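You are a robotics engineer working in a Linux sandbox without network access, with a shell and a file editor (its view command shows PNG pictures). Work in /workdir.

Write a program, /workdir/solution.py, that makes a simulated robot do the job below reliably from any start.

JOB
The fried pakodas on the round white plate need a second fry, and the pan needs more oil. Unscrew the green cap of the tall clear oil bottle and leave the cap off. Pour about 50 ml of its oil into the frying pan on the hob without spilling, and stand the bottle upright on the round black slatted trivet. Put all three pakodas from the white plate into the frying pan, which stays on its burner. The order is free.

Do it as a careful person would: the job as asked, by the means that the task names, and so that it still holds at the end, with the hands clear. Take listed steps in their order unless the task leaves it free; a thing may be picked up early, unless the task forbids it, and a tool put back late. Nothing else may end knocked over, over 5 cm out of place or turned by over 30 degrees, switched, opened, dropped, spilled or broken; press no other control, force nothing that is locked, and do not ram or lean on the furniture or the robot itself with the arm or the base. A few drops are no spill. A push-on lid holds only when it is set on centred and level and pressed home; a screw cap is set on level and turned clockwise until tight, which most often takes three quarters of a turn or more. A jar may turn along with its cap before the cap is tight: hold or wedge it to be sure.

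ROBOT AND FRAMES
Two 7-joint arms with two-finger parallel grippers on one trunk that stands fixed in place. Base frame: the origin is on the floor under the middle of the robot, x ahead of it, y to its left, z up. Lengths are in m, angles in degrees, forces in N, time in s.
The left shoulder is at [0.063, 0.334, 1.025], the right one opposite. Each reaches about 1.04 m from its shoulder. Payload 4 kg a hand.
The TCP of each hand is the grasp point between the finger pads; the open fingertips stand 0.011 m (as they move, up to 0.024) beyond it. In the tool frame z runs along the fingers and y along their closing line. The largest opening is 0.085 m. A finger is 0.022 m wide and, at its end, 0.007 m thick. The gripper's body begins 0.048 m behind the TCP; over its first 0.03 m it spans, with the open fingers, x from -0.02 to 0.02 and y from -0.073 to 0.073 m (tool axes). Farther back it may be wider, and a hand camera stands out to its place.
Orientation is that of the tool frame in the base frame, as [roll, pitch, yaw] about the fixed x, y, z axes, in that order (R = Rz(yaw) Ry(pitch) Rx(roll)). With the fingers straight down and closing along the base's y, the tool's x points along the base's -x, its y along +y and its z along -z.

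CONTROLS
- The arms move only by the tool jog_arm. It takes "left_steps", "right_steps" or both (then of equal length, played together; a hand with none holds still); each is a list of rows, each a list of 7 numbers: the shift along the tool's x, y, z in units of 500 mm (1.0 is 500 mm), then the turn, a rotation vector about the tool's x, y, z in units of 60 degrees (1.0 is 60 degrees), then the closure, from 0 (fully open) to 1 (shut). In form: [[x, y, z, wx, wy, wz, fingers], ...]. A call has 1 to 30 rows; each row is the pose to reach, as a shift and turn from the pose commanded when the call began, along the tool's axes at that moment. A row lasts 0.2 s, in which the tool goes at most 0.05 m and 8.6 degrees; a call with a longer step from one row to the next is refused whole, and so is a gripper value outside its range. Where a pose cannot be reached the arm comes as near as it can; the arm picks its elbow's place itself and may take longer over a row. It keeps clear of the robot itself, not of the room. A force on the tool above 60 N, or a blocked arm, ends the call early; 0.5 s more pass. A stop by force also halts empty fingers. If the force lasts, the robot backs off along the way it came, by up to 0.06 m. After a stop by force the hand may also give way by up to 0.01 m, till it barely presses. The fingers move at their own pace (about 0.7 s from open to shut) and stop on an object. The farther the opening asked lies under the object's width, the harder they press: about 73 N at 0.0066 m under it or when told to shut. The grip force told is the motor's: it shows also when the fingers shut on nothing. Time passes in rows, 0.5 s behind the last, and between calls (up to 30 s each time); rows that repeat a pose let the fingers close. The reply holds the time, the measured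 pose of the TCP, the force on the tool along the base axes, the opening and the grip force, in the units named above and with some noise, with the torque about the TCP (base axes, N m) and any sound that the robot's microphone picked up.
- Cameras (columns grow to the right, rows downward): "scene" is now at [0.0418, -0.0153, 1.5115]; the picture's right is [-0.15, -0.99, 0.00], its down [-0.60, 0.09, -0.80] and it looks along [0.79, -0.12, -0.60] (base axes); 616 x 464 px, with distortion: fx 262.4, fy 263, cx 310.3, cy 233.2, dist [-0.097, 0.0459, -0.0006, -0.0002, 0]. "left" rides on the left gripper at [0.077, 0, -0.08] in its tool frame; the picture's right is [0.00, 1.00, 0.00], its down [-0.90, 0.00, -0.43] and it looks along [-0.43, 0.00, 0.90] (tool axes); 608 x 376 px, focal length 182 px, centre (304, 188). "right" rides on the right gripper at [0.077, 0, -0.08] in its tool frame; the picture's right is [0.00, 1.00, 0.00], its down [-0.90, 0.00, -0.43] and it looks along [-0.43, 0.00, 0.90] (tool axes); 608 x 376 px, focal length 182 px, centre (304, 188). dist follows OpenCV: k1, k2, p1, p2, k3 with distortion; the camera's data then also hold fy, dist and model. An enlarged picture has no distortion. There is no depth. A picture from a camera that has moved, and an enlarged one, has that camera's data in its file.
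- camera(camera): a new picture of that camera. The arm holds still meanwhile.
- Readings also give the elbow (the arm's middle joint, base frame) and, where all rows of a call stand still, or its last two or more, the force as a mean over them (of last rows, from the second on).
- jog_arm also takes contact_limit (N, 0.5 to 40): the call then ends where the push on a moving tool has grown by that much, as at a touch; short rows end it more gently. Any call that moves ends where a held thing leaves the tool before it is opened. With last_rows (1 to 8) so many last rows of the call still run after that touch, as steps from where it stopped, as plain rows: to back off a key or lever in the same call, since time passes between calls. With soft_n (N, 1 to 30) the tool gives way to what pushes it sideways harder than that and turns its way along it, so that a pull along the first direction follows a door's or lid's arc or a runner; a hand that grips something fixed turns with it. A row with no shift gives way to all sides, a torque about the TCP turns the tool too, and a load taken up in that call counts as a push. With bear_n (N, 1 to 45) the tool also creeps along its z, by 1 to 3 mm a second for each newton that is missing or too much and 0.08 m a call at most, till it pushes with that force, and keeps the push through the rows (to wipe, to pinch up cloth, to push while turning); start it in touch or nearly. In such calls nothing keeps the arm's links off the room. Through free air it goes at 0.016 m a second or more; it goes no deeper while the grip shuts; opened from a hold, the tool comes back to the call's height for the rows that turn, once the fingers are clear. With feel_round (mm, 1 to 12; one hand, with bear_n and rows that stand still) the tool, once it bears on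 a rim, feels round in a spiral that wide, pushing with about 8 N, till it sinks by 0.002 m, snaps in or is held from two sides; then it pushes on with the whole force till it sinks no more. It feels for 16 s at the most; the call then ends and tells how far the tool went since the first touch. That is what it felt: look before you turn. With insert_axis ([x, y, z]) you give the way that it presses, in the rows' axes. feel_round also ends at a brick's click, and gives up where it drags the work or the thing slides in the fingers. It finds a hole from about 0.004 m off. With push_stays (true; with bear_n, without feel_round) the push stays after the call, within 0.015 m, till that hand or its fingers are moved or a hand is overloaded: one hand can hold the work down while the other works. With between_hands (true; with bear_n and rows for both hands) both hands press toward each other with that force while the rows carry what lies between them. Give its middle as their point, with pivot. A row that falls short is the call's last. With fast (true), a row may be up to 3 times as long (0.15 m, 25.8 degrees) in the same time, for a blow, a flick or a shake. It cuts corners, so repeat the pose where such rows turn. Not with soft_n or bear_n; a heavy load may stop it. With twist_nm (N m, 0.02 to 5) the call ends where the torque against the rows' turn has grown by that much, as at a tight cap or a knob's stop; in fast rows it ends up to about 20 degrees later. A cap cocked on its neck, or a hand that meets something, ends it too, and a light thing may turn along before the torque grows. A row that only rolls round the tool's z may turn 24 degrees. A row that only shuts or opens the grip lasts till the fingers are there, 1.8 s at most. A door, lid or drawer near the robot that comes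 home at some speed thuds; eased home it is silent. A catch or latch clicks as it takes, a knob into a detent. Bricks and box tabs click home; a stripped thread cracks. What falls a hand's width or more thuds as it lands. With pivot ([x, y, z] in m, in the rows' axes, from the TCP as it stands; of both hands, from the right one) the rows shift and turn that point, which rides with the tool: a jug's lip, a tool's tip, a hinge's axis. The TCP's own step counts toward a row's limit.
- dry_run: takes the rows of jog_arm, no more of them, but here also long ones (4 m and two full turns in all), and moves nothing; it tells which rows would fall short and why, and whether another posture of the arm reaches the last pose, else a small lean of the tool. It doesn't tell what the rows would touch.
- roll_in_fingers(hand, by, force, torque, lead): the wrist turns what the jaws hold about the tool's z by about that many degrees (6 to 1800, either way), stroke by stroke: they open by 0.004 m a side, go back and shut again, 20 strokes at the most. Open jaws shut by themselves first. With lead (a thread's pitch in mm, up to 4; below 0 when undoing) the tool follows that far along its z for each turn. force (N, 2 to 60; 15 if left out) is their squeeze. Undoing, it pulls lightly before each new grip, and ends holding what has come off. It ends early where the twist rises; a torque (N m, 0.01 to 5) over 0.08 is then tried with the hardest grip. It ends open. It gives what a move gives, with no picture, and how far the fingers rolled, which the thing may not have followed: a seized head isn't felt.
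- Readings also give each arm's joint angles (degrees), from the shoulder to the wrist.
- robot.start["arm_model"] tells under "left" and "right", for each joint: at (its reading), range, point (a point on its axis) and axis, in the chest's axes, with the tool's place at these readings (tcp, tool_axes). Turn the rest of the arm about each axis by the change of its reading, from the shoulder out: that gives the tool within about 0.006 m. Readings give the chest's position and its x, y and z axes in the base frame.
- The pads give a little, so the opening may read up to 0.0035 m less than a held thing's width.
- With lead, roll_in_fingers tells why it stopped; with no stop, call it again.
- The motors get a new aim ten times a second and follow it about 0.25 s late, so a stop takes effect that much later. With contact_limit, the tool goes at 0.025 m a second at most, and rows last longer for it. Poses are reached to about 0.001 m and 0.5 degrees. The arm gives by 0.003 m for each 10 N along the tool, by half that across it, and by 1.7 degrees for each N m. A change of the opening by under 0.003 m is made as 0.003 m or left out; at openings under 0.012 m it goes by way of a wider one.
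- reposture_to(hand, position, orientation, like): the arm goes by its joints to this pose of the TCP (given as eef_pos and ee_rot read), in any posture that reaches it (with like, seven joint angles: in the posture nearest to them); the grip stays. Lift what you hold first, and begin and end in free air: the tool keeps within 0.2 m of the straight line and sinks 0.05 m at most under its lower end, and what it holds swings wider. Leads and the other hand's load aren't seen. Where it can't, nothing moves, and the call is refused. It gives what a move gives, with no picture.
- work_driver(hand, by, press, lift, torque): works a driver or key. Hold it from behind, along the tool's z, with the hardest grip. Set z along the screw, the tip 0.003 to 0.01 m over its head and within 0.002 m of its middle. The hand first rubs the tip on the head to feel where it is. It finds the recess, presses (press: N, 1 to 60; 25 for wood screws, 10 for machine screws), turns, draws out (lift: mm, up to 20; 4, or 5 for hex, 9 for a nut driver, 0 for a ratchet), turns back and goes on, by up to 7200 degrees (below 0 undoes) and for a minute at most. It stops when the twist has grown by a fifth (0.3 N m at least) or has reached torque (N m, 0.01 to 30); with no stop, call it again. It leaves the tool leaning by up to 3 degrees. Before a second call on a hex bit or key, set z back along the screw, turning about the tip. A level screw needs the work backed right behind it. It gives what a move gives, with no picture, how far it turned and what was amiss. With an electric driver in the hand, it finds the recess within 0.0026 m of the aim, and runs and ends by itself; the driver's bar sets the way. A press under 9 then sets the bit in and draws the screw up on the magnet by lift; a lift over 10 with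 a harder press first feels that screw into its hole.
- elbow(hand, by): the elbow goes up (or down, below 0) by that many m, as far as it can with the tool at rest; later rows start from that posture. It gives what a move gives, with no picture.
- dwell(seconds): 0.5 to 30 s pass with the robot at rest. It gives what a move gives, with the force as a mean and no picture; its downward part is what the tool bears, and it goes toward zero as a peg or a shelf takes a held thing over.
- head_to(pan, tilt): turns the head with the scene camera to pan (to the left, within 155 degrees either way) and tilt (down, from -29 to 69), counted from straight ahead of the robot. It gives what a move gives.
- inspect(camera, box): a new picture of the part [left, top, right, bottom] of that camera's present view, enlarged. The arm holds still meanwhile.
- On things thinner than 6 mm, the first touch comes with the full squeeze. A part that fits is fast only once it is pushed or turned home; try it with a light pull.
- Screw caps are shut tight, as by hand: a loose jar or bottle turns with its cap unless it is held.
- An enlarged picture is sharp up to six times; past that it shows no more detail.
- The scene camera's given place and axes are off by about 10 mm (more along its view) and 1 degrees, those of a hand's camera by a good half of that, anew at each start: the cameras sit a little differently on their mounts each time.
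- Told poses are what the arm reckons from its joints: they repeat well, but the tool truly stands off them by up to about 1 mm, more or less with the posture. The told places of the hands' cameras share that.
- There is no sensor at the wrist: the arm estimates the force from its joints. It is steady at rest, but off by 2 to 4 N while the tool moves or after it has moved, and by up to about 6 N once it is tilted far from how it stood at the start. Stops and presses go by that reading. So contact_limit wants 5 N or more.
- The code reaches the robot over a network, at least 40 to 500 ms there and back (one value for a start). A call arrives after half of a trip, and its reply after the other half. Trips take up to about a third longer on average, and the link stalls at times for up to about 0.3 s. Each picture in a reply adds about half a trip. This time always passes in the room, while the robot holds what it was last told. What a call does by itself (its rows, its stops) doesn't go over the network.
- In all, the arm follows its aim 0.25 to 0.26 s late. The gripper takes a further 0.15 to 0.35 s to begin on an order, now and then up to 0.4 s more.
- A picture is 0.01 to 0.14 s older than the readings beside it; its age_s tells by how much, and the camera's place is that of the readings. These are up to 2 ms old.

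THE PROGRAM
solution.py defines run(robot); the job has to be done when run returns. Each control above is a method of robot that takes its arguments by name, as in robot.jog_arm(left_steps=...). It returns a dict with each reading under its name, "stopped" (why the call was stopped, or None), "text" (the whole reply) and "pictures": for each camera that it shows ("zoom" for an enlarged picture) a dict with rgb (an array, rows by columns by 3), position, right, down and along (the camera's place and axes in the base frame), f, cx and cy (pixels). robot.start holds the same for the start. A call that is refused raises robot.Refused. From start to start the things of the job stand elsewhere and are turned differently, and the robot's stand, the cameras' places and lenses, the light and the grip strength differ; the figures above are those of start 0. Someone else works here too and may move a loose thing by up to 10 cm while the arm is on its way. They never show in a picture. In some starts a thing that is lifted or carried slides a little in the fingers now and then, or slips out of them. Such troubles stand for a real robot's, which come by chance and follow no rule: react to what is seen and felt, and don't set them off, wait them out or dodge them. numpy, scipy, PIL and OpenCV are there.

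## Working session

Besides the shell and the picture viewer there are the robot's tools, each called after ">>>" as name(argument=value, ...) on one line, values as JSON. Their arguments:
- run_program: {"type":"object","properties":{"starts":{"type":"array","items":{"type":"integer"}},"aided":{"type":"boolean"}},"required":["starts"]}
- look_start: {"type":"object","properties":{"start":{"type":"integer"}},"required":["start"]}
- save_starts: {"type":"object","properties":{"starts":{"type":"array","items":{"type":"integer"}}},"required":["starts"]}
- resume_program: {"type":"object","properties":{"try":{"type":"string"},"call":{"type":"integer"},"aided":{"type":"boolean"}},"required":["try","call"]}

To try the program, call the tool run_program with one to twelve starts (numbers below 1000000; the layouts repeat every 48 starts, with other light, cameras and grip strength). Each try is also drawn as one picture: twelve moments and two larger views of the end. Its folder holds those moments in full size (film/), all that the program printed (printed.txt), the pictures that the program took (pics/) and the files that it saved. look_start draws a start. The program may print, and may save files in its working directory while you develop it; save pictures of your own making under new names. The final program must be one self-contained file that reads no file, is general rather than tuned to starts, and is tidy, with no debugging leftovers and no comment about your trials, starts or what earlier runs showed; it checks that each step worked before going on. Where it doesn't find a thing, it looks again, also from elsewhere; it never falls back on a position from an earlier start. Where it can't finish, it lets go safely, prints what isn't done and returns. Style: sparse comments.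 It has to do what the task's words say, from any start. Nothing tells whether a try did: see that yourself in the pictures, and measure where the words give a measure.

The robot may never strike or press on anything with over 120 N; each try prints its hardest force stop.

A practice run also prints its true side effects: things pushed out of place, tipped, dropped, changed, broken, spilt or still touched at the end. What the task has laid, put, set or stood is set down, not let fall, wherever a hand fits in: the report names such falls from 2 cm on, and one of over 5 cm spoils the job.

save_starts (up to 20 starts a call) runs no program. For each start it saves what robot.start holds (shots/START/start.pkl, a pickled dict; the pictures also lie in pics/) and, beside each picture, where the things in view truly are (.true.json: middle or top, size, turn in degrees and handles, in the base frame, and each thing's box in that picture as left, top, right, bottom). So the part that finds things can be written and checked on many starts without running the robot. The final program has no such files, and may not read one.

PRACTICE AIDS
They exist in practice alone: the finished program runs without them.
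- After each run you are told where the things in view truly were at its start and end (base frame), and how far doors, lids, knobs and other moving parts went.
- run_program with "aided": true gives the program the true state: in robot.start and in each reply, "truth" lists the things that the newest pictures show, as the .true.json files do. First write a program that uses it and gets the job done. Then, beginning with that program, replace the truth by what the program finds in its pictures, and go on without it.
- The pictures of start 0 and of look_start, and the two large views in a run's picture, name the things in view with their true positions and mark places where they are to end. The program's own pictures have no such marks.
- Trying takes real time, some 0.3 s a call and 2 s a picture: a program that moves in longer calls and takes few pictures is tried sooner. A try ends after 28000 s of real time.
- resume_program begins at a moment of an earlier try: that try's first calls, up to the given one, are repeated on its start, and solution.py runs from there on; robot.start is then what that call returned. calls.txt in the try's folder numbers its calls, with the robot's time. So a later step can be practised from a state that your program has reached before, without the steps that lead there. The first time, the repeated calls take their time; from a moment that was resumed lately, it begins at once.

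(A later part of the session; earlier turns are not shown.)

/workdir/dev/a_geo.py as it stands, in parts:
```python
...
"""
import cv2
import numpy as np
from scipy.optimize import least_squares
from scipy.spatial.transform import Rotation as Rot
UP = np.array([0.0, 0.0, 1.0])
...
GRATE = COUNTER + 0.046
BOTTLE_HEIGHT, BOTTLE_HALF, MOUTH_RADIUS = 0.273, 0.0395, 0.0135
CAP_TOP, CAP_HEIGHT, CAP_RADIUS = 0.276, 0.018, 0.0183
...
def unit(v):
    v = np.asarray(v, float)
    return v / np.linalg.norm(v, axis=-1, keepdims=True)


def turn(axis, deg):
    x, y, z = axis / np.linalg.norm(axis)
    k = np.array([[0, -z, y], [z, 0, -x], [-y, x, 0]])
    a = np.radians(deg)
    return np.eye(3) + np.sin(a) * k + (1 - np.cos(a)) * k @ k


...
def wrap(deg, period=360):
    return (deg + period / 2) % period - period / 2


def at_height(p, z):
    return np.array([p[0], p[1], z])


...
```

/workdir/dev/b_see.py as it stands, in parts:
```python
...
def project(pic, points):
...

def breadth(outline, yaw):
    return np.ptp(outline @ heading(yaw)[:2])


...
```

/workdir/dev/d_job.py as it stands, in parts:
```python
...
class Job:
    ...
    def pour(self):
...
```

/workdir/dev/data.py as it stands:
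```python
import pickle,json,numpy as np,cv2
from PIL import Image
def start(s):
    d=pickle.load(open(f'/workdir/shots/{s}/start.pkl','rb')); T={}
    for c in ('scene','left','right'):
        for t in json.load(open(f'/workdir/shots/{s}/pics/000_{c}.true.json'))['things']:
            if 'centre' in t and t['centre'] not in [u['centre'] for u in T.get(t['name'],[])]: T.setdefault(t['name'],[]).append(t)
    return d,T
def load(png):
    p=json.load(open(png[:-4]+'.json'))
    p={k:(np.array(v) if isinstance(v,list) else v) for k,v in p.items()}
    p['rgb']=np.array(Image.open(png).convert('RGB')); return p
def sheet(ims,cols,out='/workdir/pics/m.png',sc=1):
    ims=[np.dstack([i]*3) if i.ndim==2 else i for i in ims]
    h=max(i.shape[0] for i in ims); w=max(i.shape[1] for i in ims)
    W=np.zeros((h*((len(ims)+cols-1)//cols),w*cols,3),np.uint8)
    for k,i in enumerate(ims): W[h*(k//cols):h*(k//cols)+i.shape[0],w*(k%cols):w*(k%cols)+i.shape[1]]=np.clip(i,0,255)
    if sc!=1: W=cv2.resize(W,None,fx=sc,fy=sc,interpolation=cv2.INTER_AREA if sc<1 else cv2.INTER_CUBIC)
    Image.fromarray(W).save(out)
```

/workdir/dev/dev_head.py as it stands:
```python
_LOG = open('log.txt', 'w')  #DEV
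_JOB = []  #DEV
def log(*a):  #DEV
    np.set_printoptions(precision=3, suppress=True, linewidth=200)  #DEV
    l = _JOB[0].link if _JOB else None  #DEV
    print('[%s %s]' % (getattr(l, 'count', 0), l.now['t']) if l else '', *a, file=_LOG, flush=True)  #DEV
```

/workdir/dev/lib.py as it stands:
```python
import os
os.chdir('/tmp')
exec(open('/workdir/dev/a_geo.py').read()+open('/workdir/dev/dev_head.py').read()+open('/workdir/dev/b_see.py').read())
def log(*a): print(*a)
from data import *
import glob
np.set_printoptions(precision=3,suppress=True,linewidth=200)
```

View /workdir/pics/m.png

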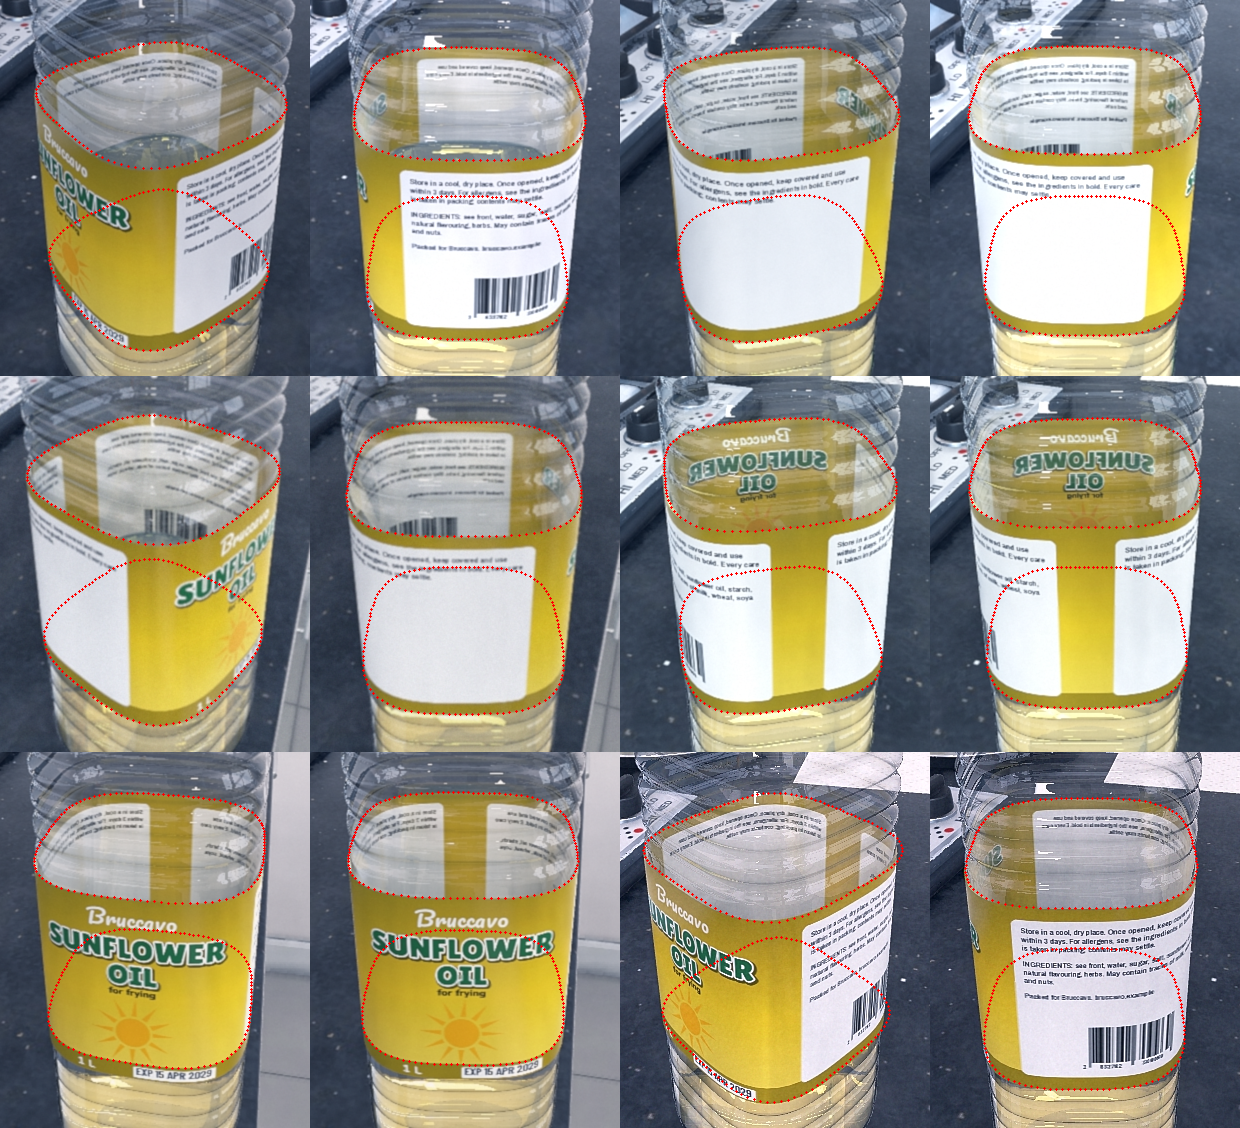

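```bash
cd /workdir/dev; python3 - <<'E'
s=open('b_see.py').read()
s=s.replace('''def breadth(outline, yaw):''','''def label_fit(pic, rim_of, spans):
    """The best fit of the top edge of the bottle's label, which rim_of(x) gives as its middle and axes.

    Each part of x is sought within its span (reach, step). Returns x and the share of the edge that is seen.
    """
    a = np.radians(np.arange(2, 360, 4))
    section = np.c_[np.cos(a), np.sin(a), 0 * a]
    section *= 0.0402 / np.linalg.norm(section, 3.2, axis=1, keepdims=True)
    rgb = cv2.GaussianBlur(pic['rgb'].astype(np.float32), (0, 0), 1)
    yellow = np.minimum(rgb[..., 0], rgb[..., 1]) - rgb[..., 2]

    def contrast(x, gap):
        middle, axes = rim_of(x)
        uv = project(pic, middle + (section + [[-gap * UP], [gap * UP]]) @ axes.T).astype(np.float32) - 0.5
        below, above = cv2.remap(yellow, uv[..., 0], uv[..., 1], cv2.INTER_LINEAR)
        return np.tanh((below - above) / 30).mean()

    reach, step = np.array(spans, float).T
    grid = sorted(product(*(np.arange(-r, r + s / 2, s) for r, s in zip(reach, step))), key=lambda x: -contrast(x, 0.002))
    fits = [minimize(lambda u: -contrast(u * step, 0.001), x / step, method='Nelder-Mead',
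                     options={'initial_simplex': x / step + np.vstack([0 * step, 0.6 * np.eye(len(x))]), 'xatol': 0.02})
            for x in grid[:6]]
    best = min(fits, key=lambda fit: fit.fun)
    return best.x * step, -best.fun


def find_facing(pic, foot):
    """Which way the sides of the standing bottle face (degrees), or None."""
    ahead = unit(at_height(foot - pic['position'], 0))

    def rim_of(x):
        return foot + (LABEL_TOP + x[1]) * UP + x[2] * np.cross(UP, ahead) + x[3] * ahead, turn(UP, x[0])

    x, seen = label_fit(pic, rim_of, [(45, 7.5), (0.01, 0.002), (0.004, 0.002), (0.004, 0.002)])
    log(' label', x * [1, 1000, 1000, 1000], round(seen, 2))  #DEV
    return x[0] if seen > 0.45 else None


def breadth(outline, yaw):''')
open('b_see.py','w').write(s)
s=open('a_geo.py').read()
s=s.replace('''import cv2
import numpy as np
from scipy.optimize import least_squares''','''from itertools import product

import cv2
import numpy as np
from scipy.optimize import least_squares, minimize''')
s=s.replace("BOTTLE_HEIGHT, BOTTLE_HALF, MOUTH_RADIUS = 0.273, 0.0395, 0.0135","BOTTLE_HEIGHT, BOTTLE_HALF, MOUTH_RADIUS, LABEL_TOP = 0.273, 0.0395, 0.0135, 0.136")
open('a_geo.py','w').write(s)
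E
cat > t9.py <<'E'
from lib import *
import time
for s in (1,2,3,5,8,18,24,26,33,40,45,47):
    for d in pickle.load(open(f'/workdir/runs/017_start{s}/pour.pkl','rb')):
        if d['tag']=='label':
            t=time.time(); y=find_facing(d['pic'],d['foot']); print('     ',s,'err %.1f'%wrap(y-d['truth']['yaw'],90),'%.1fs'%(time.time()-t))
E
python3 t9.py | paste - -
```

```text
 label [-34.977  -1.521  -0.906  -1.499] 0.78	      1 err -2.0 0.3s
 label [20.552 -0.88  -0.421 -3.102] 0.68	      1 err 0.6 0.3s
 label [34.308 -1.235 -0.369 -1.865] 0.71	      2 err 0.3 0.3s
 label [19.868 -1.079 -0.13  -1.908] 0.71	      2 err -0.1 0.3s
 label [-19.834  -0.576   1.176  -1.379] 0.82	      3 err 1.2 0.3s
 label [20.704 -0.573  1.069 -2.385] 0.64	      3 err 0.7 0.3s
 label [31.966 -0.683  0.007  0.045] 0.66	      5 err 1.0 0.3s
 label [21.498 -0.106  0.148 -0.497] 0.65	      5 err 1.5 0.3s
 label [-1.031  1.328  0.683 -1.08 ] 0.7	      8 err -1.0 0.3s
 label [ 9.026  0.992  1.149 -0.2  ] 0.65	      8 err 0.0 0.3s
 label [-27.407  -1.008   1.326  -3.399] 0.81	      18 err -1.4 0.3s
 label [21.584 -1.258  0.971 -2.399] 0.65	      18 err 1.6 0.3s
 label [49.158  0.453  0.854 -2.835] 0.78	      24 err -1.8 0.3s
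 label [18.717  0.323  1.185 -3.241] 0.65	      24 err -1.3 0.3s
 label [-50.354   3.891   2.834   5.942] 0.76	      26 err -1.4 0.3s
 label [20.238  4.121  2.953  5.69 ] 0.71	      26 err 0.2 0.3s
 label [-33.007  -1.519  -1.244  -4.775] 0.73	      33 err -0.0 0.3s
 label [ 9.679 -1.31  -1.22  -5.376] 0.64	      33 err -0.3 0.3s
 label [-28.777   0.684  -1.088   2.733] 0.83	      40 err -1.8 0.3s
 label [20.526  0.846 -0.707  0.769] 0.71	      40 err 0.5 0.3s
 label [25.688  1.553 -0.446  1.939] 0.65	      45 err 0.7 0.3s
 label [21.311  1.489 -0.507  2.414] 0.65	      45 err 1.3 0.3s
 label [2.991 1.064 0.709 0.971] 0.76	      47 err 1.0 0.3s
 label [21.322  1.366  0.491  0.101] 0.68	      47 err 1.3 0.3s
```

```bash
cd /workdir/runs; for r in 014_start30 015_start30 016_start30 011_start8; do echo == $r; ls $r | tr '\n' ' '; wc -l $r/printed.txt $r/calls.txt | head -2; done; tail -60 016_start30/printed.txt | cut -c1-200; tail -3 016_start30/calls.txt; ls -la --time-style=full-iso 01[3-6]_start30/calls.txt 01[3-6]_start30/solution.py 017_start1/calls.txt 017_start1/solution.py
```

```text
== 014_start30
calls.txt film film.png log.txt pics printed.txt solution.py   11 014_start30/printed.txt
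 184 014_start30/calls.txt
== 015_start30
calls.txt film film.png log.txt pics printed.txt solution.py    0 015_start30/printed.txt
  98 015_start30/calls.txt
== 016_start30
calls.txt film film.png log.txt printed.txt solution.py    0 016_start30/printed.txt
 125 016_start30/calls.txt
== 011_start8
calls.txt film film.png pics printed.txt solution.py   32 011_start8/printed.txt
  21 011_start8/calls.txt
123 176.8 s jog_arm
124 178.0 s dwell
125 179.7 s jog_arm
-rw-r--r-- 1 agent agent   366 1970-01-01 00:00:00.000000000 +0000 013_start30/calls.txt
-rw-r--r-- 1 agent agent  7647 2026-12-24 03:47:50.480381853 +0000 013_start30/solution.py
-rw-r--r-- 1 agent agent  3529 1970-01-01 00:00:00.000000000 +0000 014_start30/calls.txt
-rw-r--r-- 1 agent agent 40479 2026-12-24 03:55:09.698972557 +0000 014_start30/solution.py
-rw-r--r-- 1 agent agent  1817 1970-01-01 00:00:00.000000000 +0000 015_start30/calls.txt
-rw-r--r-- 1 agent agent 40678 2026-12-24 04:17:38.399117702 +0000 015_start30/solution.py
-rw-r--r-- 1 agent agent  2322 1970-01-01 00:00:00.000000000 +0000 016_start30/calls.txt
-rw-r--r-- 1 agent agent 40691 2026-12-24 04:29:05.437950770 +0000 016_start30/solution.py
-rw-r--r-- 1 agent agent  4078 1970-01-01 00:00:00.000000000 +0000 017_start1/calls.txt
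-rw-r--r-- 1 agent agent 46586 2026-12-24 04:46:38.407460812 +0000 017_start1/solution.py
```

```bash
cd /workdir/runs; grep -A60 "at pan" 014_start30/log.txt | cut -c1-210; tail -11 014_start30/printed.txt | cut -c1-200; echo; tail -32 015_start30/log.txt | cut -c1-160; echo; tail -32 016_start30/log.txt | cut -c1-160
```

```text
Traceback (most recent call last):
  File "solution.py", line 890, in run
    job.move_pakodas()
    ~~~~~~~~~~~~~~~~^^
  File "solution.py", line 580, in move_pakodas
    raise Unfinished(f'{len(self.in_pan)} of the 3 pakodas are in the pan')
<run_path>.Unfinished: 1 of the 3 pakodas are in the pan

[1 125.5] start [0.58  0.229 0.904] 0.0367 4.0 [0.0, 0.7, -0.5] {'name': 'pakoda', 'centre': [0.576, 0.229, 0.888], 'size': [0.038, 0.033, 0.023], 'yaw': -88.0,
[4 126.9] up 0 [0.58  0.229 0.906] 0.0367 3.3 [1.2, 2.1, -0.6] {'name': 'pakoda', 'centre': [0.576, 0.229, 0.89], 'size': [0.038, 0.033, 0.023], 'yaw': -89.0, '
[7 128.3] up 1 [0.58  0.229 0.907] 0.0356 0.2 [0.7, 1.8, -0.3] {'name': 'pakoda', 'centre': [0.575, 0.229, 0.888], 'size': [0.038, 0.033, 0.023], 'yaw': -100.0,
[10 129.7] up 2 [0.58  0.229 0.91 ] 0.0356 0.0 [1.0, 0.4, -0.6] {'name': 'pakoda', 'centre': [0.575, 0.229, 0.888], 'size': [0.038, 0.033, 0.023], 'yaw': -100.0
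[13 131.1] up 3 [0.58  0.229 0.912] 0.0356 0.1 [1.0, 0.4, 0.7] {'name': 'pakoda', 'centre': [0.575, 0.229, 0.888], 'size': [0.038, 0.033, 0.023], 'yaw': -100.0,
[16 132.5] up 4 [0.58  0.229 0.914] 0.0356 0.1 [-0.4, -0.1, -0.2] {'name': 'pakoda', 'centre': [0.575, 0.229, 0.888], 'size': [0.038, 0.033, 0.023], 'yaw': -100
[19 133.9] up 5 [0.58  0.229 0.916] 0.0356 0.0 [-0.5, -0.6, -0.5] {'name': 'pakoda', 'centre': [0.575, 0.229, 0.888], 'size': [0.038, 0.033, 0.023], 'yaw': -100
[23 136.9] end [0.58  0.23  0.966] 0.0554 0.0 [0.2, -2.2, -1.6] {'name': 'pakoda', 'centre': [0.575, 0.229, 0.888], 'size': [0.038, 0.033, 0.023], 'yaw': -100.0

[7 134.7] 0.056 0.8970 0.8968 0.0565 [-0.17, -0.18, -0.65]
[9 136.7] 0.056 0.8960 0.8959 0.0565 [-1.2, -0.02, -1.01]
[11 138.8] 0.056 0.8950 0.8946 0.0565 [-0.69, -0.12, -1.0]
[13 140.8] 0.056 0.8940 0.8946 0.0565 [-0.69, -0.1, -0.97]
[15 142.8] 0.056 0.8930 0.8925 0.0565 [-2.6, -0.53, -1.58]
[17 144.9] 0.056 0.8920 0.8922 0.0565 [-3.3, -0.7, -2.02]
[19 146.9] 0.056 0.8910 0.8912 0.0565 [-2.55, -0.66, -2.86]
[21 148.9] 0.056 0.8900 0.8901 0.0565 [-1.66, -0.89, -3.02]
[23 151.0] 0.056 0.8890 0.8898 0.0565 [-0.63, 0.55, -1.65]
[25 153.2] 0.056 0.8880 0.8897 0.0565 [0.71, 0.84, 2.08]
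[27 155.2] 0.056 0.8870 0.8896 0.0569 [0.19, 0.55, 4.45]
[29 157.3] 0.056 0.8860 0.8895 0.0569 [-1.42, -0.07, 9.66]
[33 161.7] 0.034 0.8970 0.8953 0.0346 [-0.02, -0.33, -0.13]
[35 163.7] 0.034 0.8960 0.8952 0.0346 [0.11, -1.19, -1.22]
[37 165.7] 0.034 0.8950 0.8951 0.0346 [1.05, -0.31, -1.49]
[39 167.8] 0.034 0.8940 0.8942 0.0346 [0.31, 0.56, -1.2]
[41 169.8] 0.034 0.8930 0.8932 0.0346 [0.58, 1.53, -1.33]
[43 171.9] 0.034 0.8920 0.8931 0.0346 [2.08, 2.08, 0.98]
[45 173.9] 0.034 0.8910 0.893 0.0346 [1.82, 2.32, 4.66]
[47 175.9] 0.034 0.8900 0.8929 0.0349 [0.78, 1.97, 8.49]
[49 178.0] 0.034 0.8890 0.8929 0.0349 [-0.97, 0.98, 13.21]
```

```bash
cd /workdir/runs; cat 011_start8/printed.txt | cut -c1-220; cat 011_start8/calls.txt | tr '\n' ';'; ls 011_start8/pics | wc -l; ls 014_start30/pics | tail -30 | tr '\n' ' '
```

```text
at t 13.0 pos [0.485, 0.3197, 0.9027] rot [180.0, 0.1, 180.0] F [-0.8, 0.9, 0.8] M [-0.13, -0.22, -0.13] w 0.0605 0.1 q [-13.4, 26.7, -20.6, 102.7, 11.5, 52.6, 167.8]  
grip 0.05 t 15.1 pos [0.4848, 0.3197, 0.9032] rot [179.9, 0.2, 180.0] F [-0.92, 1.08, 0.71] M [-0.15, -0.12, -0.1] w 0.0504 0.0 q [-13.3, 26.6, -20.5, 102.7, 11.5, 52.6, 167.8]  
grip 0.044 t 16.7 pos [0.4847, 0.3199, 0.9036] rot [-179.6, 0.2, -180.0] F [-0.69, 0.77, 1.63] M [0.0, -0.14, 0.01] w 0.0443 0.1 q [-13.9, 26.6, -20.8, 102.7, 11.0, 52.5, 168.4]  
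grip 0.04 t 18.1 pos [0.4849, 0.32, 0.9033] rot [-179.7, 0.2, 180.0] F [-0.64, 0.73, 2.82] M [-0.01, -0.3, -0.29] w 0.0403 0.2 q [-13.7, 26.6, -20.7, 102.7, 11.2, 52.5, 168.3]  
grip 0.036 t 20.0 pos [0.4848, 0.32, 0.9035] rot [-179.7, 0.2, 180.0] F [-0.46, 0.37, 2.06] M [-0.12, -0.13, -0.05] w 0.0367 1.8 q [-13.7, 26.6, -20.7, 102.7, 11.2, 52.6, 168.2]  
grip 0.032 t 21.4 pos [0.4848, 0.3199, 0.9036] rot [-179.7, 0.2, 180.0] F [-0.17, 0.12, 1.24] M [-0.15, -0.19, -0.06] w 0.0328 13.3 q [-13.7, 26.6, -20.7, 102.7, 11.2, 52.6, 168.2]  
grip 0.028 t 23.0 pos [0.4848, 0.3199, 0.9037] rot [-179.7, 0.2, 180.0] F [-0.1, 0.0, 1.11] M [-0.14, -0.17, -0.07] w 0.0313 22.1 q [-13.7, 26.6, -20.7, 102.7, 11.2, 52.6, 168.2]  
grip 0.024 t 25.1 pos [0.485, 0.3198, 0.9037] rot [-179.8, 0.2, 180.0] F [-0.31, 0.0, 3.09] M [-0.13, -0.19, -0.07] w 0.0281 22.8 q [-13.6, 26.6, -20.7, 102.7, 11.3, 52.6, 168.1]  
grip 0 t 26.6 pos [0.4852, 0.3197, 0.904] rot [180.0, 0.2, 179.9] F [-0.34, -0.06, 3.79] M [-0.14, -0.17, -0.06] w 0.0205 60.0 q [-13.5, 26.5, -20.6, 102.6, 11.4, 52.6, 168.0]  
[{'name': 'pakoda', 'centre': [0.486, 0.315, 0.888], 'size': [0.037, 0.032, 0.025], 'yaw': -80.0, 'tilt': 12, 'foot_top_z': [0.872, 0.904]}, {'name': 'pakoda', 'centre': [0.483, 0.242, 0.888], 'size': [0.038, 0.033, 0.02
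None
Traceback (most recent call last):
  File "solution.py", line 190, in run
    b.repose('left',p,R,q); b.show('side','left')
    ~~~~~~~~^^^^^^^^^^^^^^
  File "solution.py", line 143, in repose
    return self.call('reposture_to', **args)
           ~~~~~~~~~^^^^^^^^^^^^^^^^^^^^^^^^
  File "solution.py", line 85, in call
    reply = getattr(self.robot, name)(**args)
Refused: it found no way there; nothing moved
1 4.5 s jog_arm;2 6.0 s jog_arm;3 8.8 s jog_arm;4 10.5 s jog_arm;5 10.8 s camera;6 13.0 s jog_arm;7 13.3 s camera;8 15.1 s jog_arm;9 16.7 s jog_arm;10 18.1 s jog_arm;11 20.0 s jog_arm;12 21.4 s jog_arm;13 23.0 s jog_arm;14 25.1 s jog_arm;15 26.6 s jog_arm;16 26.9 s inspect;17 29.1 s jog_arm;18 29.4 s inspect;19 31.9 s jog_arm;20 33.7 s jog_arm;21 36.0 s jog_arm;14
100_left.json 100_left.png 103_left.json 103_left.png 107_left.json 107_left.png 123_left.json 123_left.png 127_left.json 127_left.png 130_left.json 130_left.png 147_left.json 147_left.png 151_left.json 151_left.png 154_left.json 154_left.png 172_left.json 172_left.png 175_left.json 175_left.png 179_left.json 179_left.png 195_left.json 195_left.png 199_left.json 199_left.png 202_left.json 202_left.png 
```

```bash
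cd /workdir/runs; for r in 00[5-9]_start8 010_start8 012_start1; do echo == $r $(wc -l < $r/printed.txt) $(tail -1 $r/calls.txt); done; grep -l "tilt" 0*/printed.txt; tail -70 010_start8/printed.txt | cut -c1-150
```

```text
== 005_start8 73 9 7.5 s dry_run
== 006_start8 20 26 48.2 s camera
== 007_start8 28 31 92.4 s inspect
== 008_start8 29 85 218.5 s camera
== 009_start8 35 184 358.4 s camera
== 010_start8 7 262 475.2 s inspect
== 012_start1 10 13 24.8 s camera
005_start8/printed.txt
006_start8/printed.txt
007_start8/printed.txt
008_start8/printed.txt
009_start8/printed.txt
011_start8/printed.txt
012_start1/printed.txt
013_start14/printed.txt
013_start2/printed.txt
013_start24/printed.txt
013_start30/printed.txt
91 375.2 [(360.1, -0.3), -0.48, -0.48, -0.47, -0.42, -0.41, -0.41, -0.4, -0.41] [-90.1, 1.0, -100.3] []
92 391.8 [(376.7, 0.0), -0.14, -0.14, -0.15, -0.14, -0.15, -0.13, -0.12, -0.11] [-89.9, 2.1, -99.8] []
93 408.5 [(393.3, -0.1), -0.02, 0.0, 0.06, 0.1, 0.13, 0.12, 0.12, 0.13] [-90.0, 2.6, -99.8] []
94 425.1 [(410.0, 0.1), 0.2, 0.31, 0.38, 0.43, 0.49, 0.54, 0.61, 0.64] [-89.9, 4.3, -100.3] []
95 441.8 [(426.7, -0.6), -0.53, -0.47, -0.45, -0.41, -0.38, -0.39, -0.39, -0.38] [-90.0, 4.8, -99.8] []
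96 458.4 [(443.3, 0.7), 0.78, 0.87, 0.93, 0.96, 0.99, 1.02, 1.05, 1.08] [-89.9, 6.4, -100.3] []
97 474.9 [(459.9, 2.1), 2.02, 2.07, 2.09, 2.1, 2.12, 2.14, 2.15, 2.16] [-90.0, 7.0, -99.8] []
```

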